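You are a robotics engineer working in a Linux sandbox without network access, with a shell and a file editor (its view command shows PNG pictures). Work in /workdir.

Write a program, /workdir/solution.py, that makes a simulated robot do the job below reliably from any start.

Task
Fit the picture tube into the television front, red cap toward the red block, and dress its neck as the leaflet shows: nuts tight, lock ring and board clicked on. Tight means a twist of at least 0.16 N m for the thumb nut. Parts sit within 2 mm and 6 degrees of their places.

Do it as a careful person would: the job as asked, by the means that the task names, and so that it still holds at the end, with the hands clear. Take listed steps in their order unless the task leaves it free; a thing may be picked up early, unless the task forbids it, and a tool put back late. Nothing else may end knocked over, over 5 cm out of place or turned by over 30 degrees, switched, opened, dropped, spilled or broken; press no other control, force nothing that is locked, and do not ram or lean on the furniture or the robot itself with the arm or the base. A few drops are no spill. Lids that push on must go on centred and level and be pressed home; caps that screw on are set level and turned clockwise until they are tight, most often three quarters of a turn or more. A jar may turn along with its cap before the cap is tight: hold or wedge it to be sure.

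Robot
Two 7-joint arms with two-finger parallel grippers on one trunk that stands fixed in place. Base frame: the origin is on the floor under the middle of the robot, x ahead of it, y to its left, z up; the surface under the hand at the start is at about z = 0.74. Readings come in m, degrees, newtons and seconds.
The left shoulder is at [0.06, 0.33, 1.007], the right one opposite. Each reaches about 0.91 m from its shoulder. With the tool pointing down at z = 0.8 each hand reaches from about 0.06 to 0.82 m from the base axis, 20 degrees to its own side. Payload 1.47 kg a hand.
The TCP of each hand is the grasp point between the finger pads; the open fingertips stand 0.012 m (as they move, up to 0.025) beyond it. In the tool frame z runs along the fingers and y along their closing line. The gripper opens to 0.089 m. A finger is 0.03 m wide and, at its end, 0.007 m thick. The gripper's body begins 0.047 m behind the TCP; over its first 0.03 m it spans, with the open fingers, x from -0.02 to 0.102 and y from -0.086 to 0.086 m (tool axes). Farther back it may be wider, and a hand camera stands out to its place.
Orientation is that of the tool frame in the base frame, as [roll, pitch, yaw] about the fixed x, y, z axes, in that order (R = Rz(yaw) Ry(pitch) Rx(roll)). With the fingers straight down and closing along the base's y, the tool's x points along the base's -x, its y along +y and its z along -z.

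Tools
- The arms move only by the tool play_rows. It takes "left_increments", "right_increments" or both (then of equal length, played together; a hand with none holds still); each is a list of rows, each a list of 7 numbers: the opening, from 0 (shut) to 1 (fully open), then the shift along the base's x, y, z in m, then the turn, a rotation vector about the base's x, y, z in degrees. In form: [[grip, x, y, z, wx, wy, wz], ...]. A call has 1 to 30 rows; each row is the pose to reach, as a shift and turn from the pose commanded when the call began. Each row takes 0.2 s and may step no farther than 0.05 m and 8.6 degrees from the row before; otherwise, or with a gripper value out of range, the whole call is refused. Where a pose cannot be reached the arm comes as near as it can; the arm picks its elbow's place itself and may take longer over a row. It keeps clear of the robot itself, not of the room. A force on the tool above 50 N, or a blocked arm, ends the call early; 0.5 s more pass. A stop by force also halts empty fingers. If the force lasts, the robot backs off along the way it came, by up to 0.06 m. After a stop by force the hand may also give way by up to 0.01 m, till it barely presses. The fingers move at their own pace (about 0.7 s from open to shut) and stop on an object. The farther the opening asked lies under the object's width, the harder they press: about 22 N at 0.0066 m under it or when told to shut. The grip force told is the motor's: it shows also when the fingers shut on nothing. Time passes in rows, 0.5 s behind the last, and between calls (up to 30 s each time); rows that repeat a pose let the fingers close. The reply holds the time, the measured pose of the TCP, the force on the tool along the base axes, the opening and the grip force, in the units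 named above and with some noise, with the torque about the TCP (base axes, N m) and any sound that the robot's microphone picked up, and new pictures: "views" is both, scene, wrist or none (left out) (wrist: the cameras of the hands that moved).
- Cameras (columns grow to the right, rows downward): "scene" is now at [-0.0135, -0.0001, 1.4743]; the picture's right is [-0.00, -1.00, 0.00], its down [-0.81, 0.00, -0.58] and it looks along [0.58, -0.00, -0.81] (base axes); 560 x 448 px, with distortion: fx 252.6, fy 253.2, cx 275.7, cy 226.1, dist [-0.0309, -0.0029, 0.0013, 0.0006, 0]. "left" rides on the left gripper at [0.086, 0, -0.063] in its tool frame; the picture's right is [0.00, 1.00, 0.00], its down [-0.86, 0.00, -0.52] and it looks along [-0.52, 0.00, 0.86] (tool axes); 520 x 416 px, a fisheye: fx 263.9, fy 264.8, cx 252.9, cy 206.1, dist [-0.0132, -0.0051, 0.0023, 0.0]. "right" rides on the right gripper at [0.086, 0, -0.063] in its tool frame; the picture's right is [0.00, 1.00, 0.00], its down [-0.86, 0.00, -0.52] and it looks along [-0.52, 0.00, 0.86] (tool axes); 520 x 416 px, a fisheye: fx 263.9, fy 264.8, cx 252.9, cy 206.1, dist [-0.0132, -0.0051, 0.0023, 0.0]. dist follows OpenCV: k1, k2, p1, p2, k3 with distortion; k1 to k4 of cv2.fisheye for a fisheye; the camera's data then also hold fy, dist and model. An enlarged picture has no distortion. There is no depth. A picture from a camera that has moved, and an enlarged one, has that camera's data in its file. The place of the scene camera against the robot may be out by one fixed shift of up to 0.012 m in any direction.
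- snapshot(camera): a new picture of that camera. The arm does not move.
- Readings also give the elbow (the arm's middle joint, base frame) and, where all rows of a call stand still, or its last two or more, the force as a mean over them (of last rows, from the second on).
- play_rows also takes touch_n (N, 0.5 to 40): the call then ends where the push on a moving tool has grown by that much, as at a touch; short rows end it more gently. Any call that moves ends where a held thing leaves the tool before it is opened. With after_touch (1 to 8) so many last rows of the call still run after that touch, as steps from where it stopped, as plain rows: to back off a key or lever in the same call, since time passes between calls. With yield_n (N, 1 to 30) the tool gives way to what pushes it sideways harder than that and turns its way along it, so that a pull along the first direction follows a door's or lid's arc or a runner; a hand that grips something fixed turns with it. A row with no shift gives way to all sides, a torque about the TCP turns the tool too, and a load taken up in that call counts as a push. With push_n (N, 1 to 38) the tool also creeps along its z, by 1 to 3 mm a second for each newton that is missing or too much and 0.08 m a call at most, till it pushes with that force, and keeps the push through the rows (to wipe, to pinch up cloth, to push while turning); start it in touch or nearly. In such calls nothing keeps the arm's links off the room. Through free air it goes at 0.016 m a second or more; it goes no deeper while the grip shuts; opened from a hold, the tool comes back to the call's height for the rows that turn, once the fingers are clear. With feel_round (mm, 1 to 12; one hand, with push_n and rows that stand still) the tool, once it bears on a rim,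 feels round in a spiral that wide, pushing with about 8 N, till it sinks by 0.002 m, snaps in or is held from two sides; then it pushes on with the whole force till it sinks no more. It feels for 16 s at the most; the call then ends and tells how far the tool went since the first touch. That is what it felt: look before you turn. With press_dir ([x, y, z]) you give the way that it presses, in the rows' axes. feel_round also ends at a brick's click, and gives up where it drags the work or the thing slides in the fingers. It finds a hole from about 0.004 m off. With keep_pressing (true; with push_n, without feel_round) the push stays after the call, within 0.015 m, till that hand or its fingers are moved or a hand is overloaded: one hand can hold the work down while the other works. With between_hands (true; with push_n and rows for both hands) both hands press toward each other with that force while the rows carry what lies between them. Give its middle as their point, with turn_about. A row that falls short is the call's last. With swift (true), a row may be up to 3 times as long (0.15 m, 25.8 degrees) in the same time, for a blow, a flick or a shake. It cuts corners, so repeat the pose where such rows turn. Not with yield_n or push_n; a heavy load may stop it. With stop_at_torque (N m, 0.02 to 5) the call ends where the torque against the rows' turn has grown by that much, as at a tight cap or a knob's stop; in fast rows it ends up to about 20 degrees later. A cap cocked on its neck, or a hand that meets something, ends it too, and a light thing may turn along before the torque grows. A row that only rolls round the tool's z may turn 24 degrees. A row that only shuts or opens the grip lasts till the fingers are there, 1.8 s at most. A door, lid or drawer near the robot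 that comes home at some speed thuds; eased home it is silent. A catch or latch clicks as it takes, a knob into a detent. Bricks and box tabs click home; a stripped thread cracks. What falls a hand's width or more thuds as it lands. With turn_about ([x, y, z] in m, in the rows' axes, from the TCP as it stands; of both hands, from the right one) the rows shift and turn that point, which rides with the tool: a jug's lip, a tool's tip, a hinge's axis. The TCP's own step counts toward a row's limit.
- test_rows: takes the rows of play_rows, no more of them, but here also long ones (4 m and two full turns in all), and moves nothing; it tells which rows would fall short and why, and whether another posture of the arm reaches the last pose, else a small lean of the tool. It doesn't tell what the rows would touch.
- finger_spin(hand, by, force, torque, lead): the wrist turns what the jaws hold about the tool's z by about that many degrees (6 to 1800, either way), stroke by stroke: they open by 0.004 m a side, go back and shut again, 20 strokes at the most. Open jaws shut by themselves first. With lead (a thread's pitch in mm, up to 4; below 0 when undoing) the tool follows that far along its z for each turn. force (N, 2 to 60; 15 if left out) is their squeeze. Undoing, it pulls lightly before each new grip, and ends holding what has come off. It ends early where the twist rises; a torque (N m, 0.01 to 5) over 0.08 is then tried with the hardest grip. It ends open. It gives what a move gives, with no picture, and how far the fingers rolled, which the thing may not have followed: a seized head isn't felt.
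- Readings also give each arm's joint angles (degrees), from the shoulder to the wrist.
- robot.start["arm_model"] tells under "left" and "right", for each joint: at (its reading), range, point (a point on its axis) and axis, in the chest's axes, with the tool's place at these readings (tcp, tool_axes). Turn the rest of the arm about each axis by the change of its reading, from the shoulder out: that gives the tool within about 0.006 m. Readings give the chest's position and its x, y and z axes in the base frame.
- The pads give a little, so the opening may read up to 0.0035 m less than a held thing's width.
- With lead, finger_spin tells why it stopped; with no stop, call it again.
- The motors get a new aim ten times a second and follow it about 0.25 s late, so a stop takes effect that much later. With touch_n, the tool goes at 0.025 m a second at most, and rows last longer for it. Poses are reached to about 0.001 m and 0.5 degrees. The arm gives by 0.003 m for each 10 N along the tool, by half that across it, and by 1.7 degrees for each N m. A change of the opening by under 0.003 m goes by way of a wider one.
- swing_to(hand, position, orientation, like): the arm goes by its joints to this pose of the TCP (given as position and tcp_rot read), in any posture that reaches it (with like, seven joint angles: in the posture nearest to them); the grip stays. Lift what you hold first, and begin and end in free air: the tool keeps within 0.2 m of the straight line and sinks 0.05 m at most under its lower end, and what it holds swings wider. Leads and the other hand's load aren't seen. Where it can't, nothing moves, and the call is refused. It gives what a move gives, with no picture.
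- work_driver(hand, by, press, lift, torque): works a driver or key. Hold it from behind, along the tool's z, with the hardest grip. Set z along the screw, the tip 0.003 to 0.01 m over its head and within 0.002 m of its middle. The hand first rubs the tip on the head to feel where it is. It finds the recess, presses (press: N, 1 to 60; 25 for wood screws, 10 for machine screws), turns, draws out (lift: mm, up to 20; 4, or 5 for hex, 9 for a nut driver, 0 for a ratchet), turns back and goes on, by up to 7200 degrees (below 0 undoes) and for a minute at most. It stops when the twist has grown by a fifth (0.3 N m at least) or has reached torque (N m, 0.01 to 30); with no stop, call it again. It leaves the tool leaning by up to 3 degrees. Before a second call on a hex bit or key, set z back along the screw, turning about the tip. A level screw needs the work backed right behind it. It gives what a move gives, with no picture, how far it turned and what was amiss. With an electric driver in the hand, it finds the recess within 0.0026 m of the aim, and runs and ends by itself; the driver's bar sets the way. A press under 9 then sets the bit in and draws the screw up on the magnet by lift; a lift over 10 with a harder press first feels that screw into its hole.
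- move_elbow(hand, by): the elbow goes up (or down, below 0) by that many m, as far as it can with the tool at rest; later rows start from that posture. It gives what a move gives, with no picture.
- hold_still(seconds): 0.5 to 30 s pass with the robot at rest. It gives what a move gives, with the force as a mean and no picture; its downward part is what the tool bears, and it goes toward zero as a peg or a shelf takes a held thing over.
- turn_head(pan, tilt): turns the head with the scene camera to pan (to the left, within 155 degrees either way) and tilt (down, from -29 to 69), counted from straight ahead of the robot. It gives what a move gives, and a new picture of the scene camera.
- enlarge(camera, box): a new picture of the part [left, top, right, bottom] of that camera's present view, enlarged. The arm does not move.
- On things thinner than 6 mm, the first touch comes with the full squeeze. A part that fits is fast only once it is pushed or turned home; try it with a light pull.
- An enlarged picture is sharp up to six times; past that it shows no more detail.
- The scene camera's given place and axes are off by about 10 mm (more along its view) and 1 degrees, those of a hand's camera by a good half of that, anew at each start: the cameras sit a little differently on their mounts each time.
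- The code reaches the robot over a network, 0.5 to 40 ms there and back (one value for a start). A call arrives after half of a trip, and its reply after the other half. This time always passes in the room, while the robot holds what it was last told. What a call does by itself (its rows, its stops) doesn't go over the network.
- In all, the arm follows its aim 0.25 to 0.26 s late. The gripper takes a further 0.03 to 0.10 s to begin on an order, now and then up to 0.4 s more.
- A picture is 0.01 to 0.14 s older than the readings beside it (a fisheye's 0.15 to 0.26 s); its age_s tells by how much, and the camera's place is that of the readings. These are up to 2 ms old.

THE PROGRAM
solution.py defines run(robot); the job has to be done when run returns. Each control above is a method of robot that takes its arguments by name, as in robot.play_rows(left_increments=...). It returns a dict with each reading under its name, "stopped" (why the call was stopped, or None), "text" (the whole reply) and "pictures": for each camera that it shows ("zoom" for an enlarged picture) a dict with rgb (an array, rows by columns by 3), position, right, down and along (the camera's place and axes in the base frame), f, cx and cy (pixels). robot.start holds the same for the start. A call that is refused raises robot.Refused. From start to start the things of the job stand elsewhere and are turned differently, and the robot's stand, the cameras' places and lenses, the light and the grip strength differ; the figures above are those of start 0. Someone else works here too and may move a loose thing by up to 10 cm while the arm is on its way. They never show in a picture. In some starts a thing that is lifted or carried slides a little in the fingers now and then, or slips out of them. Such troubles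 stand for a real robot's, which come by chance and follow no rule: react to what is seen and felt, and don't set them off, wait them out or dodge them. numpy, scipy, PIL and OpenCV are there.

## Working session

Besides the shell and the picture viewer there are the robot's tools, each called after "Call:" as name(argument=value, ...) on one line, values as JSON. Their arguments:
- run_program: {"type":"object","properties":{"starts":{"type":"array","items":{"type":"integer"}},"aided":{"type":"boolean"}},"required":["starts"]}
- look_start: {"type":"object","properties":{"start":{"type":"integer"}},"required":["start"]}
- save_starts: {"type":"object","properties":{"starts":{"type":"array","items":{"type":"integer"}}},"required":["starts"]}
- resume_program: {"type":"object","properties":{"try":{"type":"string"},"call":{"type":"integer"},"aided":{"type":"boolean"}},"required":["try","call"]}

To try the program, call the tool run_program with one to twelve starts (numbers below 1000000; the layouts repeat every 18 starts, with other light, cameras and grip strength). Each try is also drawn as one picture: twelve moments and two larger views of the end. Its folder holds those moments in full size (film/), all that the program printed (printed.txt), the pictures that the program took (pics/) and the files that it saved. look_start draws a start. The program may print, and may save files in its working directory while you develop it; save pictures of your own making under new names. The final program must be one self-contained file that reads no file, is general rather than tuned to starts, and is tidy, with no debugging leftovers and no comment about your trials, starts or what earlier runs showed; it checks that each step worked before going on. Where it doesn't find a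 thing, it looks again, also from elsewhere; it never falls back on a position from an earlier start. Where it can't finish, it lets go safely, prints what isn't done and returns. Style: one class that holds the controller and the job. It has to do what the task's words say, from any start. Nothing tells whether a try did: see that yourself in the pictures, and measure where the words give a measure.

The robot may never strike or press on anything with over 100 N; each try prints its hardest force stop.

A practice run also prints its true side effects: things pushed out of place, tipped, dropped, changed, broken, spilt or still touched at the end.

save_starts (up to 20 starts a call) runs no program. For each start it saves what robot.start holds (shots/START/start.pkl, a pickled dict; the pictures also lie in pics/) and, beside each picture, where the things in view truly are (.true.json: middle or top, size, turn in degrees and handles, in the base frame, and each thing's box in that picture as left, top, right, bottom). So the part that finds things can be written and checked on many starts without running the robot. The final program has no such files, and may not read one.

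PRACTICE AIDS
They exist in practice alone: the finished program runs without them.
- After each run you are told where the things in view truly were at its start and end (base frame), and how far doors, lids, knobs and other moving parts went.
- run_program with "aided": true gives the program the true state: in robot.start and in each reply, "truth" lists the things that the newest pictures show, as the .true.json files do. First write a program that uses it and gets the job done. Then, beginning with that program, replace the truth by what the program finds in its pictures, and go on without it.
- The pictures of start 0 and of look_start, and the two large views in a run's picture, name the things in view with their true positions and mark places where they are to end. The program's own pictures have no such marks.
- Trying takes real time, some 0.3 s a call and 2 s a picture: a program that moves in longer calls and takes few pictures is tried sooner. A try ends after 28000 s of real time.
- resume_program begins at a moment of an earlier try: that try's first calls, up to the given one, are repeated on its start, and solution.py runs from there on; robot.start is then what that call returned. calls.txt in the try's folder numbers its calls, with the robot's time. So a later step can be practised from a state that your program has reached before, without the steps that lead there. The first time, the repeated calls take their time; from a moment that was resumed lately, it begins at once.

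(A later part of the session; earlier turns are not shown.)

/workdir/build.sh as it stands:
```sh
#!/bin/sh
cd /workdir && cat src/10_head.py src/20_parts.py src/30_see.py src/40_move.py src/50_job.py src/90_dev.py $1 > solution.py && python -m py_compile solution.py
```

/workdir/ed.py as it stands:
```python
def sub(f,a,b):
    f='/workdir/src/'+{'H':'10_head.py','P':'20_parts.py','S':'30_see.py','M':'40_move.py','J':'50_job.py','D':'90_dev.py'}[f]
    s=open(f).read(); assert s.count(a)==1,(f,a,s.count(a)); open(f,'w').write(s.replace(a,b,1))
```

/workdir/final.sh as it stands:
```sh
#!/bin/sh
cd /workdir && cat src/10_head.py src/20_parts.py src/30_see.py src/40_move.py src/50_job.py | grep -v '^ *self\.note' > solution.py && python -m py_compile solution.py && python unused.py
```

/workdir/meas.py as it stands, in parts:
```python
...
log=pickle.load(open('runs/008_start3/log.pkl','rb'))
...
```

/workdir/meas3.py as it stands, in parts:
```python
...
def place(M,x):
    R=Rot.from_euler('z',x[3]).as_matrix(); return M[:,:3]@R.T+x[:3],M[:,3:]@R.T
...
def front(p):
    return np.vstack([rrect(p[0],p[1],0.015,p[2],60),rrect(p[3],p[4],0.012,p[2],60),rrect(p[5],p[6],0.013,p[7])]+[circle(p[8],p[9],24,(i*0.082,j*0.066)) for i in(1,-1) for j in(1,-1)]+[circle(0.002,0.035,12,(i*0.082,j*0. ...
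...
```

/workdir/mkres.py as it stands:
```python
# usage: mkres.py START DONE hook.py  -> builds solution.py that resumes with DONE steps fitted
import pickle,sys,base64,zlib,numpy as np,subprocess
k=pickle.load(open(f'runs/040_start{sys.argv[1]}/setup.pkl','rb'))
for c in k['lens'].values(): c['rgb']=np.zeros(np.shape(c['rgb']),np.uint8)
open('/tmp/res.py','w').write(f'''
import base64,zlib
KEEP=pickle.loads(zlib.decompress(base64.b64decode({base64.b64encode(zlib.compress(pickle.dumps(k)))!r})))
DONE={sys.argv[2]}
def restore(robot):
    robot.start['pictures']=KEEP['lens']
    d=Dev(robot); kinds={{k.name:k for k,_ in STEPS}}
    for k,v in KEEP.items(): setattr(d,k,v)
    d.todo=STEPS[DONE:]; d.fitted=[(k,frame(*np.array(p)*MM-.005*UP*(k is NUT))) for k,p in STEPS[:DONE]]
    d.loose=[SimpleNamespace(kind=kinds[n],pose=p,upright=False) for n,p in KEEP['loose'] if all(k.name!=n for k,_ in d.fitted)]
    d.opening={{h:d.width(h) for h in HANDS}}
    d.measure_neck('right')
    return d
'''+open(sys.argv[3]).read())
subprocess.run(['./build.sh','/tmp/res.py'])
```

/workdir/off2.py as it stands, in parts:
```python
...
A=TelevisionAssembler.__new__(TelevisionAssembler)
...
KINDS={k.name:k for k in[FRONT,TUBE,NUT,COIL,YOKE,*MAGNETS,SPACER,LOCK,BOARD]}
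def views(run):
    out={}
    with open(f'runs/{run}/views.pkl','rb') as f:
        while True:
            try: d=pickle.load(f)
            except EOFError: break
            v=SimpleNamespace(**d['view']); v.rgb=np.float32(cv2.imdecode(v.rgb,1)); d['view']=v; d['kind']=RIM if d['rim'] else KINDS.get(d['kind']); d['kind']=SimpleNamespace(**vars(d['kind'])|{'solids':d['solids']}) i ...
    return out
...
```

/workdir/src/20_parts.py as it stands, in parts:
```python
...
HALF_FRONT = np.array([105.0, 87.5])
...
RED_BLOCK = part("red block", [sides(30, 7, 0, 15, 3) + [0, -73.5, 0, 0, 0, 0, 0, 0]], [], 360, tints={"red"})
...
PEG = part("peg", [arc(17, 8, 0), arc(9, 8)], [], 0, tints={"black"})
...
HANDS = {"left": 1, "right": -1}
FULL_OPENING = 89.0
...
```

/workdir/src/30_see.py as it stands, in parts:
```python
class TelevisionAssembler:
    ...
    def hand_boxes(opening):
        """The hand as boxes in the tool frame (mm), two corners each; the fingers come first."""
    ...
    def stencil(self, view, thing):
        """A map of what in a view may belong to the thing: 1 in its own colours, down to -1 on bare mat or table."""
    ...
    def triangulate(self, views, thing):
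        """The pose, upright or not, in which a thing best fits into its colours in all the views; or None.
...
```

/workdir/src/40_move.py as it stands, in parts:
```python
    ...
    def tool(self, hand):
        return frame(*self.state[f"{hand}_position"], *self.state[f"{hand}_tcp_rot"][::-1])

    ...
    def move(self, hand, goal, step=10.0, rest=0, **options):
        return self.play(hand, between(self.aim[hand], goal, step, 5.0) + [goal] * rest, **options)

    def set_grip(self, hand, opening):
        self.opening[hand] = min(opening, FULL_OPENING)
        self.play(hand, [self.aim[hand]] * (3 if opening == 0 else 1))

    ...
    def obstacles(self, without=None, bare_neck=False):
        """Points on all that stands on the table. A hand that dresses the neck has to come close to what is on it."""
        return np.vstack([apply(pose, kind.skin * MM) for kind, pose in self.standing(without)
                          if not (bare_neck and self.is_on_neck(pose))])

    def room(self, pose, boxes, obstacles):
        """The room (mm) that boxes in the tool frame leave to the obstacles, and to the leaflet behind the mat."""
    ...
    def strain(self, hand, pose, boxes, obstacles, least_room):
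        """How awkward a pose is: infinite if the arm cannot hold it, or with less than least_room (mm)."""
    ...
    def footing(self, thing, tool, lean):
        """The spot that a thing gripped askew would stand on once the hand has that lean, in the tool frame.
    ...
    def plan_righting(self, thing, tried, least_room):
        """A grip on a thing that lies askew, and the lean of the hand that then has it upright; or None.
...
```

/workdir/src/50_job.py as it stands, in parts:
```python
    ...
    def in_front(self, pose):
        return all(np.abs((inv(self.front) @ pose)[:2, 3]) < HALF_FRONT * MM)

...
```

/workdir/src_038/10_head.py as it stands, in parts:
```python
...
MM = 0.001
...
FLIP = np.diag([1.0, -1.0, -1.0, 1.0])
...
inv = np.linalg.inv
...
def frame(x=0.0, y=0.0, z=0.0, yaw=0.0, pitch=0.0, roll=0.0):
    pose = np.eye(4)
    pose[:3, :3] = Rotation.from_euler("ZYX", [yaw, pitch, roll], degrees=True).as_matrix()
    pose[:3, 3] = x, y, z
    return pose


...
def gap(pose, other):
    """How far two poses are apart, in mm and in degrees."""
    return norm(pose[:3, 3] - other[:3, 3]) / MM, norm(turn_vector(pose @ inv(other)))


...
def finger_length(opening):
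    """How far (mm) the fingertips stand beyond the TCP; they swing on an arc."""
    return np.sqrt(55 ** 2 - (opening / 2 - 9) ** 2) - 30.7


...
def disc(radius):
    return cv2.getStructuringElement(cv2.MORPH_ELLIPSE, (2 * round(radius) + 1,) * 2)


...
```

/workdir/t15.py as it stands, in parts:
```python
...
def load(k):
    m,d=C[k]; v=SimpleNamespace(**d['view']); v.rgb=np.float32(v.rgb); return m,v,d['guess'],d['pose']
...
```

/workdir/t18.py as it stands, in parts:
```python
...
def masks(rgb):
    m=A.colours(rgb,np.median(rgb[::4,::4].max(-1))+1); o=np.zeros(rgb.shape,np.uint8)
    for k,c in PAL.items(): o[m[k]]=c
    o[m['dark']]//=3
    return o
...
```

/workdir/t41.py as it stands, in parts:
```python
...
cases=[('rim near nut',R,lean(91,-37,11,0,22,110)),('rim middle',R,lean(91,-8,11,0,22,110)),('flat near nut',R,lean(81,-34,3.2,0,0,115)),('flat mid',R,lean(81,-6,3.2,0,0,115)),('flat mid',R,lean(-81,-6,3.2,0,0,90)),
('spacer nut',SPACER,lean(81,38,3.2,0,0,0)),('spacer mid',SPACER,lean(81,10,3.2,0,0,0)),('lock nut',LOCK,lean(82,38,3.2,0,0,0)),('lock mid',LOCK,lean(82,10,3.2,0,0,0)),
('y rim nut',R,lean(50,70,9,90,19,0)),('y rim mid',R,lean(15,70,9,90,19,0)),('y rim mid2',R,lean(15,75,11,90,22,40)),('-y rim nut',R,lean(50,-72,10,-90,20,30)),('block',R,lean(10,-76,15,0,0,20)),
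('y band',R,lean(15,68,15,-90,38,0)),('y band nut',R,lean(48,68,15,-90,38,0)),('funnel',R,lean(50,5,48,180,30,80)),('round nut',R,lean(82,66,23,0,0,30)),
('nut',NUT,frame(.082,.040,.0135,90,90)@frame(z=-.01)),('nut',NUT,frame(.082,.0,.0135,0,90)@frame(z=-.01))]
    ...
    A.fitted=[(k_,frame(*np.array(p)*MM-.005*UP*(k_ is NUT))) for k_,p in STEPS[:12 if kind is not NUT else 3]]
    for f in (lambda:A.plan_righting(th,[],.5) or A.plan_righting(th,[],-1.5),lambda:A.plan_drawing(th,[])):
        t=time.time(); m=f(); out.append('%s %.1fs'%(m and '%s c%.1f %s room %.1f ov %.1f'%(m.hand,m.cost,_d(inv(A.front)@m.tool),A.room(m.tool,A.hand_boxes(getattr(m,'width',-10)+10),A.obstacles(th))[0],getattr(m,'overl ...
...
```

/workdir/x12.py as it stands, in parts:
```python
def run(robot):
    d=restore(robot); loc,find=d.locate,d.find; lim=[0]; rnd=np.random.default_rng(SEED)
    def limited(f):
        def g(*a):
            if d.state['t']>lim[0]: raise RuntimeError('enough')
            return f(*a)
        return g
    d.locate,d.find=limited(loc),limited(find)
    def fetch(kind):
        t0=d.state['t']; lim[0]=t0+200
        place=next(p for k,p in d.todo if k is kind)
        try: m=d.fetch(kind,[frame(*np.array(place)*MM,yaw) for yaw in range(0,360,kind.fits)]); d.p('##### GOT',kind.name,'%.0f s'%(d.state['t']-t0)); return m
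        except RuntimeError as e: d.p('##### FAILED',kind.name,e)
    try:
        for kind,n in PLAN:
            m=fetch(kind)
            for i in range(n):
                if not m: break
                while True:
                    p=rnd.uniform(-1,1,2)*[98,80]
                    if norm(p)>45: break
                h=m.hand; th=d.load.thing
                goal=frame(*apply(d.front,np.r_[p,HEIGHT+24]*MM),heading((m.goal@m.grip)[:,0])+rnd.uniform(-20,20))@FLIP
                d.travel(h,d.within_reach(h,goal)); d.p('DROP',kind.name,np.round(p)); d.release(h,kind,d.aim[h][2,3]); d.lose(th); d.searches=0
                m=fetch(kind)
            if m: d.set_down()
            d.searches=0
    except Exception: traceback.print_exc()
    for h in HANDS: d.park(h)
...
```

View /workdir/pics/m.png

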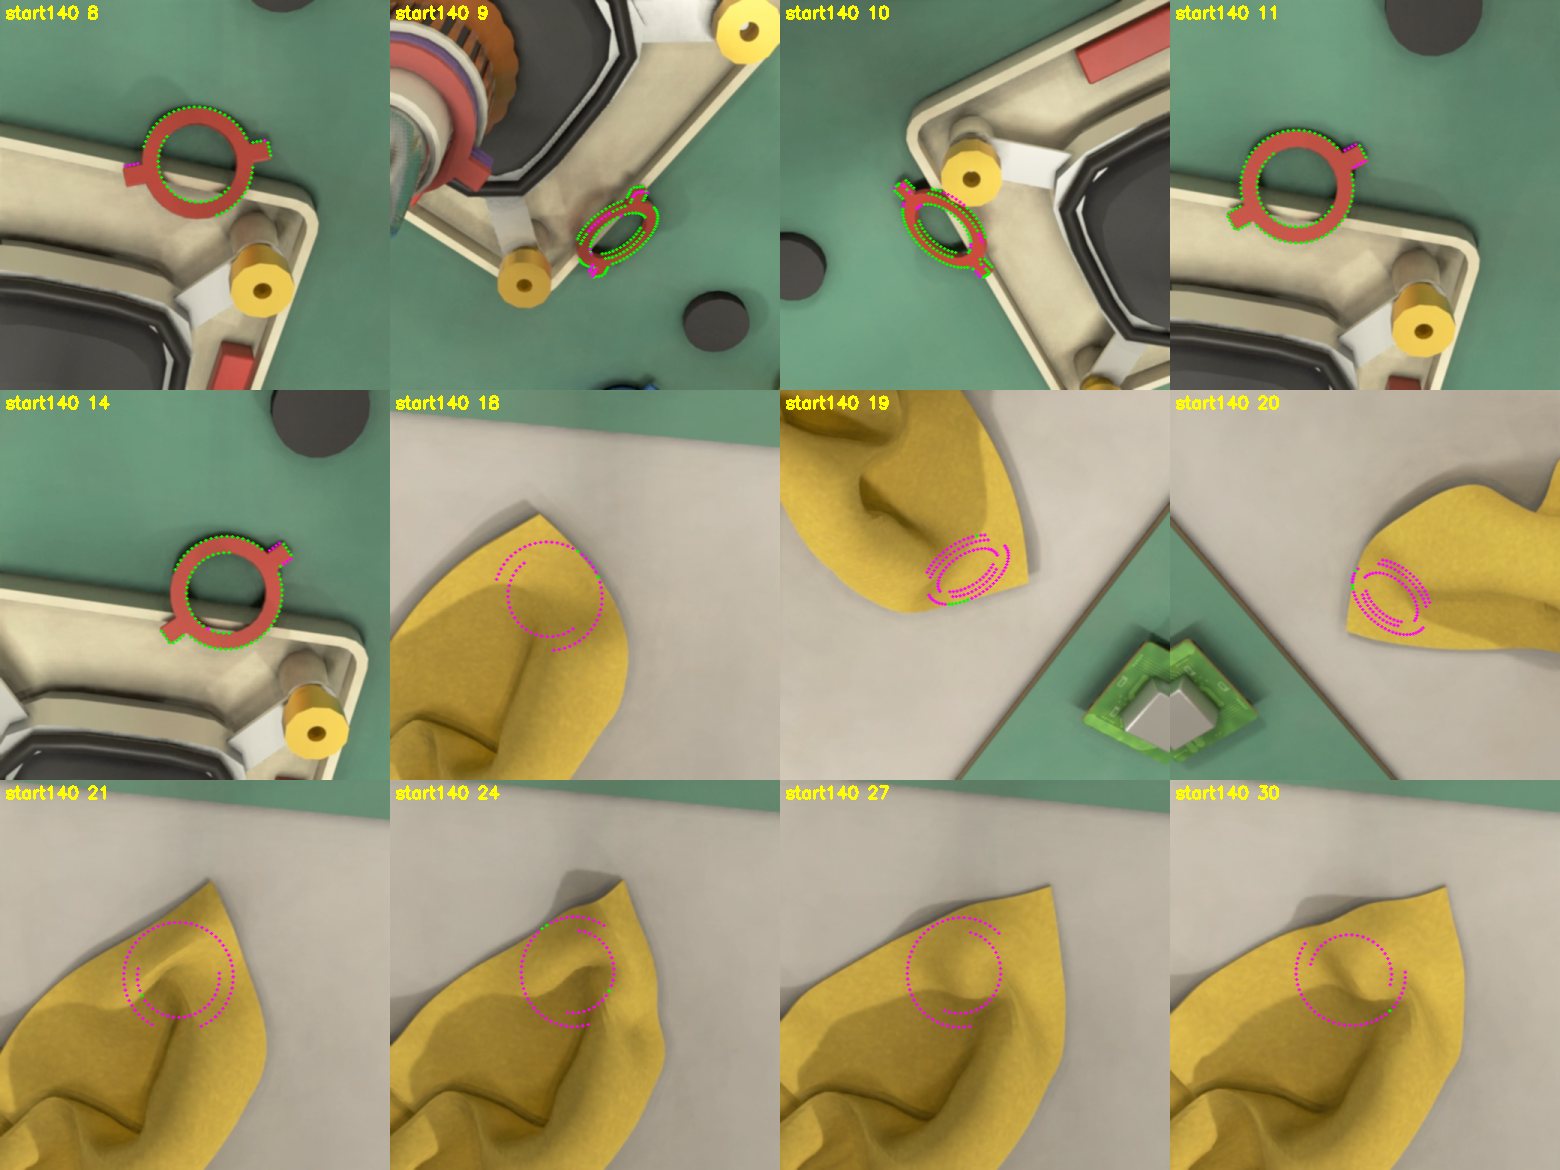

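```bash
cd /workdir && cat > e.py <<'E'
from ed import sub
sub('S','''        plain = np.uint8(masks["grey"] & (np.hypot(*np.gradient(tone)) * scale < 0.04))
        stencil[own & (cv2.morphologyEx(plain, cv2.MORPH_OPEN, disc(13 * scale)) > 0)] = -1
''','''        plain = masks["grey"] & (np.hypot(*np.gradient(tone)) * scale < 0.04)
        # A patch that is too broad for the thing is table, or something else of its colour.
        for patch, radius in ((plain, 13), (own & ~masks["grey"], min(thing.kind.radius, thing.kind.height) + 4)):
            stencil[own & (cv2.morphologyEx(np.uint8(patch), cv2.MORPH_OPEN, disc(radius * scale)) > 0)] = -1
''')
sub('M','''        return max(0, 35 - spare) / 15 + (twist / 130) ** 4 + max(0, 14 - room) / 3 + max(0, 10 - behind) / 15
''','''        tightness = max(0, 14 - room) / 3 + max(0, 2.5 - room) + max(0, 10 - behind) / 15
        return max(0, 35 - spare) / 15 + (twist / 130) ** 4 + tightness
''')
sub('M','def plan_righting(self, thing, tried, least_room):','def plan_righting(self, thing, tried):')
sub('M','''        From the cramped front a thing may also be taken out just as it lies.
''','''        From the cramped front a thing may also be taken out just as it lies.
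        Away from the front, what is in the way is loose and gives way to the fingers.
''')
sub('M','''        best = SimpleNamespace(cost=np.inf)
        for lean, yaw in product((0, 3,''','''        least_room = -1.5 if self.in_front(thing.pose, 30) else -6
        best = SimpleNamespace(cost=np.inf)
        for lean, yaw in product((0, 3,''')
sub('M','''            width = 2 * np.abs(((girth if square else body) - waist) @ stand[:3, 1]).max() / MM
''','''            outline = ((girth if square else body) - waist) @ stand[:3, :2] / MM
            width = 2 * np.abs(outline[:, 1]).max()
            contact = abs(outline[outline[:, 1] > outline[:, 1].max() - 0.5, 0].mean())
''')
sub('M','(across / 7) ** 2 + 5','((abs(across) + contact) / 7) ** 2 + 5')
sub('M','''                if cost >= best.cost or self.room(tool, boxes[[0, 4]], closest)[0] < least_room:
                    continue
                cost += self.footing(thing, tool, end)[1] / 4
                for hand in HANDS:
                    total = cost + self.strain(hand, tool, boxes, obstacles, least_room)
                    if total < best.cost:
''','''                for hand in HANDS:
                    if cost >= best.cost or cost + self.strain(hand, tool, boxes[[0, 4]], closest, least_room) >= best.cost:
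                        continue
                    total = cost + self.strain(hand, tool, boxes, obstacles, least_room) + self.footing(thing, tool, end)[1] / 4
                    if total < best.cost:
''')
sub('J','''    def in_front(self, pose):
        return all(np.abs((inv(self.front) @ pose)[:2, 3]) < HALF_FRONT * MM)''','''    def in_front(self, pose, margin=0):
        return all(np.abs((inv(self.front) @ pose)[:2, 3]) < (HALF_FRONT + margin) * MM)''')
sub('J','twist == 0 and self.in_front(thing.pose):','twist == 0 and self.in_front(thing.pose, 30):')
sub('J','''            # Loose things give way to the fingers; what is fixed to the front does not.
            grip = self.plan_righting(thing, tried, 0.5) or self.plan_righting(thing, tried, -1.5 if self.in_front(pose) else -6)
''','''            grip = self.plan_righting(thing, tried)
''')
sub('J','''        return back, gap(self.tool(move.hand), move.tool)[0]''','''        return back, (inv(self.tool(move.hand)) @ move.tool)[2, 3] / MM''')
sub('J','short < move.overlap + 1.5','short < 0.5 + 0.7 * move.overlap')
sub('D','def plan_righting(s,thing,tried,lr)','def plan_righting(s,thing,tried)'); sub('D','plan_righting(thing,tried,lr)','plan_righting(thing,tried)')
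E
python e.py && ./final.sh && sed -i 's/lambda:A.plan_righting(th,\[\],.5) or A.plan_righting(th,\[\],-1.5)/lambda:A.plan_righting(th,[])/' t41.py && (python t41.py > /tmp/a.txt &
cat > t43.py <<'E'
from off2 import *
from off2 import _d
import glob
for run in sys.argv[1:]:
    V=views(run); f=open(f'runs/{run}/tri.pkl','rb')
    while True:
        try: t=pickle.load(f)
        except EOFError: break
        K=KINDS|{'peg':PEG,'red block':RED_BLOCK}
        A.front,A.mat=t['front'],t['mat']; A.standing=lambda th:[(K[n],p) for n,p in t['standing']]
        o=[]; A.note_triangulation=lambda v,th,p,s:o.append('%.2f moved %.1f'%(s,gap(p,t['pose'])[0])); A.note_coloured=lambda c:o.append('c%.2f'%c)
        r=A.triangulate([V[t['n']+i].view for i in range(3)],SimpleNamespace(kind=K[t['kind']],pose=t['guess']))
        old=[l for l in open(f'runs/{run}/log.txt') if f"TRI#{t['n']} " in l][0].split(t['kind'])[1].split()[0]
        print(run,t['n'],t['kind'],'old',old,'new',o,r is not None,flush=True)
E
python t43.py 043_start140; wait; cat /tmp/a.txt; ls runs/*/tri.pkl | tr '\n' ' ')
```

```text
1565 lines, longest 133
043_start140 4 red ring old 0.81 new ['0.81 moved 0.1', 'c0.89'] True
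043_start140 8 red ring old 0.96 new ['0.96 moved 0.1', 'c1.00'] True
043_start140 11 red ring old 0.93 new ['0.94 moved 0.2', 'c1.00'] True
043_start140 14 red ring old 0.97 new ['0.96 moved 0.2', 'c1.00'] True
043_start140 18 spacer old 0.98 new ['0.67 moved 36.4', 'c0.00'] False
043_start140 21 spacer old 0.99 new ['0.65 moved 36.7', 'c0.00'] False
043_start140 24 spacer old 1.00 new ['0.65 moved 35.3', 'c0.00'] False
043_start140 27 spacer old 1.00 new ['0.65 moved 37.7', 'c0.00'] False
043_start140 30 spacer old 1.00 new ['0.65 moved 39.2', 'c0.00'] False
{'television front': 444, 'picture tube': 621, 'thumb nut': 20, 'coil': 178, 'yoke': 206, 'purple ring': 56, 'red ring': 56, 'blue ring': 56, 'spacer': 52, 'lock ring': 56, 'board': 93} 1845
rim near nut None 5.0s|left c13.3 97.2 -37.0 43.1 y-0.0 t34.0 room 4.3 ov 0.0 0.8s
rim middle left c14.9 86.4 -8.0 31.1 y-0.0 t3.0 room 0.4 ov 3.0 1.0s|right c13.1 87.4 -1.3 38.3 y90.0 t34.0 room 5.6 ov 0.0 0.8s
flat near nut None 1.1s|right c16.4 84.0 -33.1 30.2 y90.0 t22.0 room 0.8 ov 0.0 0.4s
flat mid left c14.3 83.5 -6.0 25.1 y-0.0 t0.0 room -0.3 ov 1.3 3.1s|right c14.2 84.0 -5.1 30.2 y90.0 t22.0 room 2.6 ov 0.0 0.4s
flat mid right c12.6 -86.0 -6.0 24.6 y180.0 t0.0 room -0.0 ov 1.3 2.7s|left c14.2 -84.0 -5.1 30.2 y90.0 t22.0 room 2.6 ov 0.0 0.3s
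spacer nut None 1.5s|left c17.7 89.1 37.6 28.8 y90.0 t29.4 room 0.4 ov 0.0 0.4s
spacer mid left c8.7 84.7 10.0 27.4 y-0.0 t3.0 room 1.8 ov 0.4 1.2s|left c14.1 85.1 3.5 30.3 y90.0 t35.3 room 3.1 ov 0.0 0.3s
lock nut None 2.2s|left c16.5 93.1 32.1 39.3 y90.0 t38.8 room 1.5 ov 0.0 0.4s
lock mid left c5.8 86.8 10.0 29.9 y0.0 t15.0 room 2.7 ov 2.7 2.5s|right c13.0 85.0 9.1 40.1 y90.0 t22.0 room 6.0 ov 0.0 0.4s
y rim nut None 2.2s|left c16.4 49.2 76.6 35.5 y-0.0 t24.1 room 1.2 ov 0.0 0.4s
y rim mid left c13.1 15.0 69.6 28.8 y90.0 t8.0 room 0.7 ov 3.0 1.8s|left c13.8 14.2 73.6 35.5 y-0.0 t24.1 room 4.5 ov 0.0 0.4s
y rim mid2 left c18.0 15.0 69.2 32.9 y90.0 t8.0 room 1.7 ov 3.0 1.2s|left c14.5 14.2 75.5 37.5 y-0.0 t24.1 room 3.3 ov 0.0 0.4s
-y rim nut None 2.8s|right c13.9 47.0 -78.2 43.1 y90.0 t34.0 room 3.2 ov 0.0 0.7s
block left c10.9 7.5 -80.3 38.6 y60.0 t0.0 room -0.4 ov 1.0 2.3s|right c16.4 10.0 -82.7 43.1 y90.0 t34.0 room 0.6 ov 0.0 0.7s
y band left c14.3 15.0 73.4 34.0 y90.0 t22.0 room 1.2 ov 3.0 1.8s|left c13.8 14.6 77.0 40.3 y-0.0 t29.4 room 5.8 ov 0.0 0.4s
y band nut None 2.4s|left c14.8 42.1 77.0 40.9 y-0.0 t38.8 room 3.1 ov 0.0 0.4s
funnel left c11.6 58.5 5.0 68.6 y0.0 t8.0 room 3.2 ov 1.0 6.2s|None 0.0s
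round nut left c4.2 82.0 66.0 44.6 y30.0 t0.0 room 6.4 ov 3.0 1.8s|None 0.4s
nut None 2.2s|None 0.0s
nut left c8.7 90.3 -0.0 31.9 y0.0 t30.0 room 3.1 ov 6.4 0.3s|None 0.0s
runs/023_start12/tri.pkl runs/023_start3/tri.pkl runs/024_start0/tri.pkl runs/024_start17/tri.pkl runs/026_start73/tri.pkl runs/026_start74/tri.pkl runs/026_start78/tri.pkl runs/027_start5/tri.pkl runs/027_start6/tri.pkl runs/028_start5/tri.pkl runs/029_start81/tri.pkl runs/029_start83/tri.pkl runs/029_start86/tri.pkl runs/030_start98/tri.pkl runs/031_start14/tri.pkl runs/031_start9/tri.pkl runs/032_start106/tri.pkl runs/032_start110/tri.pkl runs/034_start130/tri.pkl runs/034_start132/tri.pkl runs/034_start134/tri.pkl runs/041_start140/tri.pkl runs/043_start140/tri.pkl 
```

```bash
cd /workdir && cat > t44.py <<'E'
exec(open('t41.py').read().split('for name,kind,p in cases')[0])
th=SimpleNamespace(kind=R,pose=A.front@cases[4][2]); obs=A.obstacles(th)
for l in (0,3,8):
  for x in (81,83.5,86):
    tool=A.front@frame(-x*MM,-.006,(3.4+15*np.sin(np.radians(l)))*MM,180,l)@frame(z=finger_length(54.6)*MM)@FLIP
    print(l,x,[round(float(A.room(tool,b[None],obs)[0]),1) for b in A.hand_boxes(64.6)])
E
python t44.py; sed -i "s/^    d.opening=/    d.pegs=[shifted(p,z=-.008) for n,p in KEEP['loose'] if kinds[n].rest]\n    d.opening=/" mkres.py; sed -i 's/^SEED=.*/SEED=2; HEIGHT=150; PLAN=[(MAGNETS[1],2),(SPACER,1),(LOCK,1)]/; s/t0+200/t0+230/; s/norm(p)>45/norm(p)>70/' x12.py; python mkres.py 140 10 x12.py; (python t43.py 027_start5 027_start6 028_start5 031_start14 031_start9 032_start106 032_start110 034_start132 024_start0 > /tmp/b.txt 2>&1 &)
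```

```text
{'television front': 444, 'picture tube': 621, 'thumb nut': 20, 'coil': 178, 'yoke': 206, 'purple ring': 56, 'red ring': 56, 'blue ring': 56, 'spacer': 52, 'lock ring': 56, 'board': 93} 1845
0 81 [3.5, 5.1, 4.6, 19.6, -1.8, -1.8, -3.4, 19.6, 19.7, -2.3, 42.2, 22.4]
0 83.5 [2.5, 6.5, 4.6, 19.6, 0.3, -1.8, -3.4, 19.6, 19.7, 0.2, 42.3, 24.9]
0 86 [-0.0, 6.0, 4.6, 19.6, -0.0, 0.2, -3.4, 19.6, 19.7, 2.7, 42.4, 27.4]
3 81 [4.4, 5.8, 4.6, 19.8, -0.6, -1.8, -3.1, 19.8, 20.3, 3.7, 42.9, 31.0]
3 83.5 [2.0, 7.2, 4.6, 19.9, 0.3, -1.1, -2.9, 19.9, 20.4, 6.2, 43.1, 33.4]
3 86 [-0.5, 5.5, 4.6, 20.0, -0.5, 1.4, -2.8, 20.0, 20.6, 8.7, 43.5, 35.2]
8 81 [3.6, 6.7, 4.6, 20.4, 0.3, -1.8, -2.2, 20.4, 21.5, 13.3, 44.2, 43.8]
8 83.5 [1.1, 7.1, 4.6, 20.8, 0.6, 0.6, -1.9, 20.8, 21.8, 15.7, 44.6, 45.5]
8 86 [-1.4, 4.6, 4.6, 21.1, -1.4, 2.1, -1.5, 21.1, 22.2, 18.2, 45.1, 47.2]
```

```bash
cd /workdir && cat > e.py <<'E'
from ed import sub
sub('M','''            if not (square or cramped) or effort > best.cost or width + 10 > FULL_OPENING:
                continue
            boxes = np.vstack([self.hand_boxes(width + 10), self.hand_boxes(width)])
''','''            opening = width + (6 if cramped else 10)
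            if not (square or cramped) or effort > best.cost or opening > FULL_OPENING:
                continue
            boxes = np.vstack([self.hand_boxes(opening), self.hand_boxes(width)])
''')
sub('M','tool=tool, width=width, lean=end','tool=tool, opening=opening, lean=end')
sub('M','int(abs(place[along]) > 5)','int(abs(place[along]) > 3)')
sub('J','self.opening[hand] = move.width + 10','self.opening[hand] = move.opening')
sub('J','self.set_grip(hand, move.width + 10)','self.set_grip(hand, move.opening)')
sub('D',"'w %.1f'%m.width","'open %.1f'%m.opening")
E
python e.py && python mkres.py 140 10 x12.py
```

```text
(no output)
```

Call:
resume_program(try="039_start140", call=483, aided=true)

```text
start 140: the program ran to its end; ended at 1758 s after 379 calls; force stops 0; side effects: none; picture: runs/044_start140/film.png
truly, at the start (base frame, m): television front middle [0.51, 0.075, 0.764], turned -90.0 degrees; picture tube middle [0.53, 0.335, 0.839], turned -90.0 degrees; degaussing coil middle [0.609, -0.364, 0.754], turned 157.0 degrees; deflection yoke middle [0.644, -0.212, 0.781], turned 96.0 degrees; purple magnet ring middle [0.385, -0.18, 0.756], turned 0.0 degrees; purple magnet ring middle [0.46, -0.25, 0.756], turned 0.0 degrees; red magnet ring middle [0.46, -0.11, 0.756], turned 0.0 degrees; red magnet ring middle [0.385, -0.25, 0.756], turned 0.0 degrees; blue magnet ring middle [0.46, -0.32, 0.756], turned 0.0 degrees; blue magnet ring middle [0.385, -0.11, 0.756], turned 0.0 degrees; spacer ring middle [0.46, -0.18, 0.756], turned -90.0 degrees; thumb nut middle [0.384, 0.425, 0.757], turned -90.0 degrees; thumb nut middle [0.371, 0.344, 0.757], turned 0.0 degrees; thumb nut middle [0.385, 0.305, 0.757], turned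 -90.0 degrees; thumb nut middle [0.385, 0.234, 0.757], turned -33.0 degrees; lock ring middle [0.385, -0.32, 0.753], turned -90.0 degrees
truly, at the end (base frame, m): television front middle [0.51, 0.073, 0.764], turned -91.0 degrees; picture tube middle [0.509, 0.074, 0.843], turned -91.0 degrees; degaussing coil middle [0.511, 0.075, 0.789], turned -91.0 degrees; deflection yoke middle [0.509, 0.074, 0.859], turned 101.0 degrees; purple magnet ring middle [0.509, 0.074, 0.866], turned 89.0 degrees; red magnet ring middle [0.472, -0.036, 0.759], turned 17.0 degrees; red magnet ring middle [0.508, 0.074, 0.872], turned 89.0 degrees; blue magnet ring middle [0.46, -0.32, 0.756], turned 0.0 degrees; blue magnet ring middle [0.385, -0.11, 0.756], turned 0.0 degrees; spacer ring middle [0.305, 0.313, 0.748], turned 22.0 degrees; thumb nut middle [0.443, -0.008, 0.783], turned 170.0 degrees; thumb nut middle [0.445, 0.156, 0.783], turned -33.0 degrees; thumb nut middle [0.575, -0.01, 0.783], turned -131.0 degrees; thumb nut middle [0.577, 0.154, 0.783], turned -67.0 degrees; lock ring middle [0.483, 0.164, 0.763], turned -37.0 degrees; neck board middle [0.489, 0.475, 0.76], turned -90.0 degrees
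```

```bash
cd /workdir; cat > xl.sh <<'E'
#!/bin/bash
grep -v "elbow\|see#\|^ *[0-9.]* plan [^N]\|drawing None\|coloured [01].[5-9]\|coloured 1" runs/$1/log.txt | sed 's/\(TRI#[0-9]* [a-z ]* [0-9.]*\) .*local/\1/' | cut -c1-150
E
chmod +x xl.sh; ./xl.sh 044_start140; cut -c1-100 /tmp/b.txt
```

```text
1006.6 neck [[-0.59, -1.14, 0.0], [-1.12, -1.07, 0.0]]
1013.3   search red ring 1.19 475 -18 | 0.83 441 77 | 0.71 463 -330 | 0.71 385 -114 | 0.68 463 -186 | 0.57 437 120
1031.8   TRI#4 red ring 0.80 (91.06 -36.58 11.29 y-71.0 t21.6) slant 22 low 3.8
1031.8   righting ('left', 'cost 38.6', '98.7 -26.9 30.0 y50.0 t30.0', 'tw -1', 'open 55.4', 'end 30') 4.0s
1031.8   drawing ('left', 'cost 13.3', '97.3 -36.6 43.1 y-0.0 t34.0', 'tw -50') 0.8s
1061.0   short -0.3 overlap 0.0
1094.1   TRI#8 red ring 0.95 (109.11 -36.41 11.56 y107.6 t35.4) slant 35 low -0.3
1094.1   righting None 0.5s
1103.0   search red ring 1.15 478 -41 | 0.83 441 77 | 0.71 463 -330 | 0.71 385 -114 | 0.68 463 -186 | 0.56 437 28
1121.6   TRI#12 red ring 0.97 (109.18 -36.64 11.64 y107.4 t36.1) slant 36 low -0.4
1121.6   righting None 0.4s
1160.6   search red ring 1.33 473 -35 | 1.00 472 -38 | 0.82 460 -320 | 0.75 440 76 | 0.73 385 -110 | 0.72 459 -320
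1185.4   TRI#16 red ring 0.97 (108.83 -36.41 12.17 y107.8 t36.4) slant 36 low 0.0
1185.4   righting None 0.4s
1194.0   search red ring 0.81 441 77 | 0.71 463 -330 | 0.71 385 -114 | 0.68 463 -186 | 0.65 476 -41 | 0.58 437 120
1213.0   TRI#20 red ring -0.04 454.6 92.2 773.4 y-109.6 t80.5 local (-18.20 -56.00 26.82 y-18.6 t80.5) slant 80 low -0.1
1213.0     coloured 0.10
1219.6   search red ring 0.72 385 -114 | 0.71 463 -330 | 0.68 463 -186 | 0.65 478 -41 | 0.58 437 120 | 0.57 441 77
1255.4   TRI#24 red ring -0.15 385.3 -109.8 758.9 y-0.0 t73.6 local (184.96 -121.79 12.31 y90.9 t73.6) slant 74 low -7.3
1255.4     coloured 0.00
1255.4 ##### FAILED red ring enough
1276.7 ##### GOT spacer 21 s
1280.2 DROP spacer [ 62. -65.]
1281.1   !! right n1  at 444.9 12.3 921.3 y93.5 t0.1 err [ 1.  -0.3  0.7] F [0.2, 0.1, -0.2] M [0.0, -0.01, 0.02] w 54.7 J -102 -14 141 111 10 58 -59 
1289.0   search spacer 0.93 493 580 | 0.83 312 307 | 0.77 483 635 | 0.73 481 606 | 0.70 530 626 | 0.69 515 601
1306.9   TRI#29 spacer 0.66 (-488.94 -43.92 11.75 y-177.8 t37.1) slant 37 low -0.0
1306.9     coloured 0.00
1315.2   search spacer 0.83 312 307 | 0.78 481 635 | 0.71 483 606 | 0.70 530 626 | 0.69 515 601 | 0.68 493 580
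1337.8   TRI#33 spacer 0.74 (-226.92 -194.52 18.37 y20.2 t89.2) slant 89 low -1.1
1337.8   righting ('left', 'cost 5.5', '-223.6 -203.5 31.6 y110.0 t22.0', 'tw 26', 'open 49.0', 'end 30') 0.1s
1344.6   !! left n27  at 291.4 291.5 845.5 y19.1 t21.6 err [ 2.  -1.3 11.7] F [-1.2, 0.5, 0.9] M [0.02, -0.03, -0.05] w 49.1 J 77 -115 -66 181 -90 116
1344.6   short 70.3 overlap 8.0
1353.0   !! left n33  at 290.6 250.2 996.7 y-120.9 t0.5 err [ 1.7 -1.6 10.1] F [0.2, -0.3, 0.4] M [0.04, 0.0, -0.02] w 89.1 J 121 -101 -38 142 -52 129
1366.9   TRI#36 spacer 0.76 (-225.75 -197.19 18.50 y-159.8 t89.3) slant 89 low -1.0
1366.9   righting ('left', 'cost 5.6', '-228.0 -191.1 36.8 y110.0 t0.0', 'tw 25', 'open 49.1', 'end -62') 0.2s
1382.7   short -0.6 overlap 5.0
1389.8   set_down w 36.1
1402.2   set down at 306.3 313.4 746.6 y-90.0 t0.0 tw -90 tilt 62 [65.6, -33.9, -109.7, 153.7, 17.7, 57.3, -140.8]
1418.3   TRI#39 spacer 0.99 (-240.04 -207.75 0.51 y105.6 t1.5) slant 1 low 0.0
1436.6 ##### GOT spacer 154 s
1436.6   set_down w 35.9
1446.4   set down at 305.6 314.0 746.6 y-30.0 t0.0 tw 4 tilt 0 [-8.8, -27.5, 16.2, 172.6, 13.2, 34.7, -5.1]
1472.8 ##### GOT lock ring 26 s
1477.9 DROP lock ring [-87. -36.]
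1487.5   search lock ring 1.01 490 166 | 0.92 558 32 | 0.91 641 93 | 0.91 749 620 | 0.83 455 -184 | 0.83 456 -256
1505.5   TRI#46 lock ring 0.19 (-92.88 -28.55 9.22 y133.9 t27.9) slant 28 low 0.5
1505.5     coloured 0.20
1512.7   search lock ring 0.92 558 32 | 0.91 750 621 | 0.91 637 96 | 0.85 518 111 | 0.84 456 -256 | 0.84 380 -256
1532.4   TRI#50 lock ring 0.13 (40.71 22.38 21.14 y-46.7 t77.4) slant 103 low 0.0
1532.4     coloured 0.16
1575.7   search lock ring 1.12 485 165 | 1.08 484 162 | 0.94 462 34 | 0.91 489 115 | 0.87 468 129 | 0.86 639 509
1598.3   TRI#54 lock ring 0.20 (-93.04 -28.67 8.90 y17.0 t28.5) slant 28 low -0.0
1598.3     coloured 0.20
1605.4   search lock ring 0.91 749 621 | 0.91 641 93 | 0.84 456 -256 | 0.84 380 -256 | 0.83 455 -184 | 0.83 559 126
1626.4   TRI#57 lock ring 0.95 (-549.22 243.08 18.15 y100.2 t75.2) slant 75 low 0.0
1626.4   righting ('left', 'cost 16.0', '-533.9 241.2 35.8 y-10.0 t22.0', 'tw -122', 'open 48.8', 'end -53') 0.1s
1635.2   !! left n55  at 594.5 553.9 1085.4 y-3.4 t13.0 err [-161.7  -27.2  247.3] F [-0.3, -0.8, -0.7] M [-0.01, 0.02, -0.01] w 49.0 J -20 50 -2 21 -
1635.2   short 258.4 overlap 5.0
1669.3   TRI#60 lock ring 0.98 (-549.21 243.35 18.17 y96.3 t76.7) slant 77 low -0.1
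1669.3   righting ('left', 'cost 21.2', '-533.9 241.7 35.7 y-10.0 t22.0', 'tw -122', 'open 49.1', 'end -54') 0.1s
1692.3   short -0.6 overlap 5.0
1717.9   TRI#63 lock ring 0.93 (-545.05 248.23 18.50 y74.5 t84.1) slant 84 low -0.1
1717.9   righting ('left', 'cost 25.0', '-528.2 242.6 33.8 y-20.0 t30.0', 'tw -132', 'open 48.4', 'end -54') 0.1s
1740.2   short 0.0 overlap 5.0
1750.5 ##### FAILED lock ring enough
027_start5 19 thumb nut old 0.93 new ['0.93 moved 0.7', 'c0.98'] True
027_start5 22 thumb nut old 0.91 new ['0.91 moved 0.5', 'c0.66'] True
027_start5 25 thumb nut old 0.92 new ['0.93 moved 1.8', 'c1.00'] True
027_start5 84 red ring old -0.06 new ['-0.03 moved 11.1', 'c0.00'] False
027_start5 93 red ring old 0.60 new ['0.61 moved 5.5', 'c0.00'] False
027_start5 96 red ring old 0.71 new ['0.71 moved 5.9', 'c0.00'] False
027_start5 99 red ring old 0.71 new ['0.71 moved 7.1', 'c0.00'] False
027_start5 102 red ring old 0.72 new ['0.72 moved 1.7', 'c0.00'] False
027_start5 105 red ring old 0.72 new ['0.72 moved 2.3', 'c0.00'] False
027_start5 108 red ring old 0.72 new ['0.72 moved 1.7', 'c0.00'] False
027_start5 126 blue ring old -0.32 new ['-0.29 moved 89.0', 'c0.00'] False
027_start5 135 blue ring old 0.61 new ['0.61 moved 10.7', 'c0.00'] False
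027_start5 138 blue ring old 0.70 new ['0.70 moved 0.9', 'c0.00'] False
027_start5 141 blue ring old 0.70 new ['0.70 moved 0.8', 'c0.00'] False
027_start5 144 blue ring old 0.70 new ['0.70 moved 0.4', 'c0.00'] False
027_start5 147 blue ring old 0.70 new ['0.70 moved 0.3', 'c0.00'] False
027_start5 150 blue ring old 0.70 new ['0.70 moved 0.4', 'c0.00'] False
027_start5 154 blue ring old -0.06 new ['-0.06 moved 0.1', 'c0.00'] False
027_start5 157 blue ring old 0.93 new ['0.85 moved 20.0', 'c0.80'] True
027_start5 161 blue ring old -0.07 new ['-0.07 moved 14.0', 'c0.00'] False
027_start6 18 thumb nut old 0.93 new ['0.92 moved 1.8', 'c0.96'] True
027_start6 21 thumb nut old 0.91 new ['0.93 moved 0.6', 'c0.36'] False
027_start6 24 thumb nut old 0.94 new ['0.94 moved 1.0', 'c1.00'] True
027_start6 52 thumb nut old 0.97 new ['0.97 moved 0.4', 'c1.00'] True
027_start6 55 thumb nut old 0.85 new ['0.87 moved 0.1', 'c0.35'] False
027_start6 58 thumb nut old 0.93 new ['0.93 moved 1.1', 'c0.82'] True
028_start5 31 purple ring old 0.64 new ['0.64 moved 4.9', 'c0.00'] False
028_start5 35 purple ring old 0.06 new ['0.07 moved 0.6', 'c0.00'] False
028_start5 39 purple ring old -0.01 new ['0.00 moved 0.8', 'c0.00'] False
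028_start5 43 purple ring old 0.59 new ['0.59 moved 14.7', 'c0.00'] False
028_start5 47 purple ring old -0.10 new ['-0.09 moved 0.4', 'c0.00'] False
028_start5 51 purple ring old -0.07 new ['-0.07 moved 1.0', 'c0.00'] False
028_start5 55 purple ring old 0.09 new ['0.07 moved 0.6', 'c0.00'] False
031_start14 24 thumb nut old 0.95 new ['0.95 moved 7.2', 'c0.58'] True
031_start14 27 thumb nut old 0.92 new ['0.92 moved 0.6', 'c0.58'] True
031_start14 30 thumb nut old 0.95 new ['0.94 moved 1.9', 'c1.00'] True
031_start14 39 yoke old -0.43 new ['-0.26 moved 77.2', 'c0.00'] False
031_start14 42 yoke old 0.99 new ['0.99 moved 2.7', 'c0.17'] True
031_start14 45 yoke old 0.99 new ['0.99 moved 0.5', 'c0.17'] True
031_start14 53 purple ring old -0.17 new ['-0.02 moved 177.2', 'c-0.19'] False
031_start14 64 purple ring old 0.96 new ['0.96 moved 0.1', 'c1.00'] True
031_start14 67 purple ring old 0.95 new ['0.95 moved 0.0', 'c1.00'] True
031_start14 70 purple ring old 0.97 new ['0.97 moved 0.3', 'c1.00'] True
031_start14 73 purple ring old 0.96 new ['0.96 moved 0.6', 'c1.00'] True
031_start14 76 purple ring old 0.96 new ['0.96 moved 0.2', 'c1.00'] True
031_start14 94 lock ring old 0.93 new ['0.93 moved 0.6', 'c1.00'] True
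031_start9 25 thumb nut old 0.95 new ['0.94 moved 8.4', 'c0.58'] True
031_start9 28 thumb nut old 0.94 new ['0.94 moved 0.4', 'c0.64'] True
031_start9 31 thumb nut old 0.96 new ['0.96 moved 0.4', 'c1.00'] True
031_start9 41 yoke old 0.69 new ['0.71 moved 20.7', 'c0.00'] False
031_start9 44 yoke old 0.87 new ['0.88 moved 3.1', 'c0.00'] False
031_start9 47 yoke old 0.73 new ['0.72 moved 9.9', 'c0.00'] False
031_start9 50 yoke old 0.83 new ['0.82 moved 35.2', 'c0.00'] False
031_start9 53 yoke old 0.73 new ['0.75 moved 101.7', 'c0.00'] False
031_start9 56 yoke old 0.77 new ['0.77 moved 2.7', 'c0.00'] False
031_start9 59 yoke old 0.98 new ['0.98 moved 1.6', 'c0.24'] True
031_start9 67 purple ring old -0.16 new ['-0.14 moved 160.0', 'c-0.23'] False
031_start9 74 purple ring old 0.92 new ['0.92 moved 0.5', 'c1.00'] True
031_start9 78 purple ring old 0.59 new ['0.59 moved 0.2', 'c0.71'] True
031_start9 81 purple ring old 0.99 new ['0.98 moved 0.1', 'c1.00'] True
031_start9 91 lock ring old 0.55 new ['0.72 moved 157.4', 'c0.29'] False
031_start9 94 lock ring old 0.60 new ['0.60 moved 0.1', 'c0.38'] False
031_start9 97 lock ring old 0.64 new ['0.64 moved 3.3', 'c0.42'] True
031_start9 100 lock ring old 0.67 new ['0.68 moved 7.1', 'c0.04'] False
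031_start9 103 lock ring old 0.83 new ['0.83 moved 3.7', 'c0.36'] False
031_start9 106 lock ring old 0.88 new ['0.88 moved 1.9', 'c0.51'] True
031_start9 109 lock ring old 0.98 new ['0.97 moved 11.5', 'c1.00'] True
031_start9 112 lock ring old 0.97 new ['0.97 moved 1.6', 'c1.00'] True
031_start9 115 lock ring old 0.97 new ['0.97 moved 0.6', 'c1.00'] True
031_start9 118 lock ring old 0.97 new ['0.97 moved 12.8', 'c0.94'] True
031_start9 121 lock ring old 0.99 new ['0.99 moved 0.3', 'c1.00'] True
032_start106 85 lock ring old 0.68 new ['0.69 moved 1.1', 'c0.00'] False
032_start110 43 yoke old 0.99 new ['0.99 moved 0.5', 'c0.25'] True
034_start132 42 yoke old 0.99 new ['0.99 moved 7.3', 'c0.30'] True
024_start0 23 thumb nut old 0.94 new ['0.94 moved 0.3', 'c0.58'] True
024_start0 33 thumb nut old 0.98 new ['0.97 moved 1.7', 'c1.00'] True
024_start0 36 thumb nut old 0.93 new ['0.93 moved 0.2', 'c0.82'] True
024_start0 39 thumb nut old 0.96 new ['0.96 moved 1.3', 'c1.00'] True
024_start0 53 thumb nut old 0.95 new ['0.94 moved 0.5', 'c0.40'] False
024_start0 56 thumb nut old 0.96 new ['0.96 moved 1.1', 'c1.00'] True
024_start0 71 yoke old 0.97 new ['0.98 moved 0.3', 'c0.54'] True
024_start0 74 yoke old 0.99 new ['0.99 moved 0.3', 'c0.20'] True
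024_start0 82 purple ring old 0.96 new ['0.96 moved 0.3', 'c1.00'] True
024_start0 85 purple ring old 0.97 new ['0.97 moved 0.1', 'c1.00'] True
```

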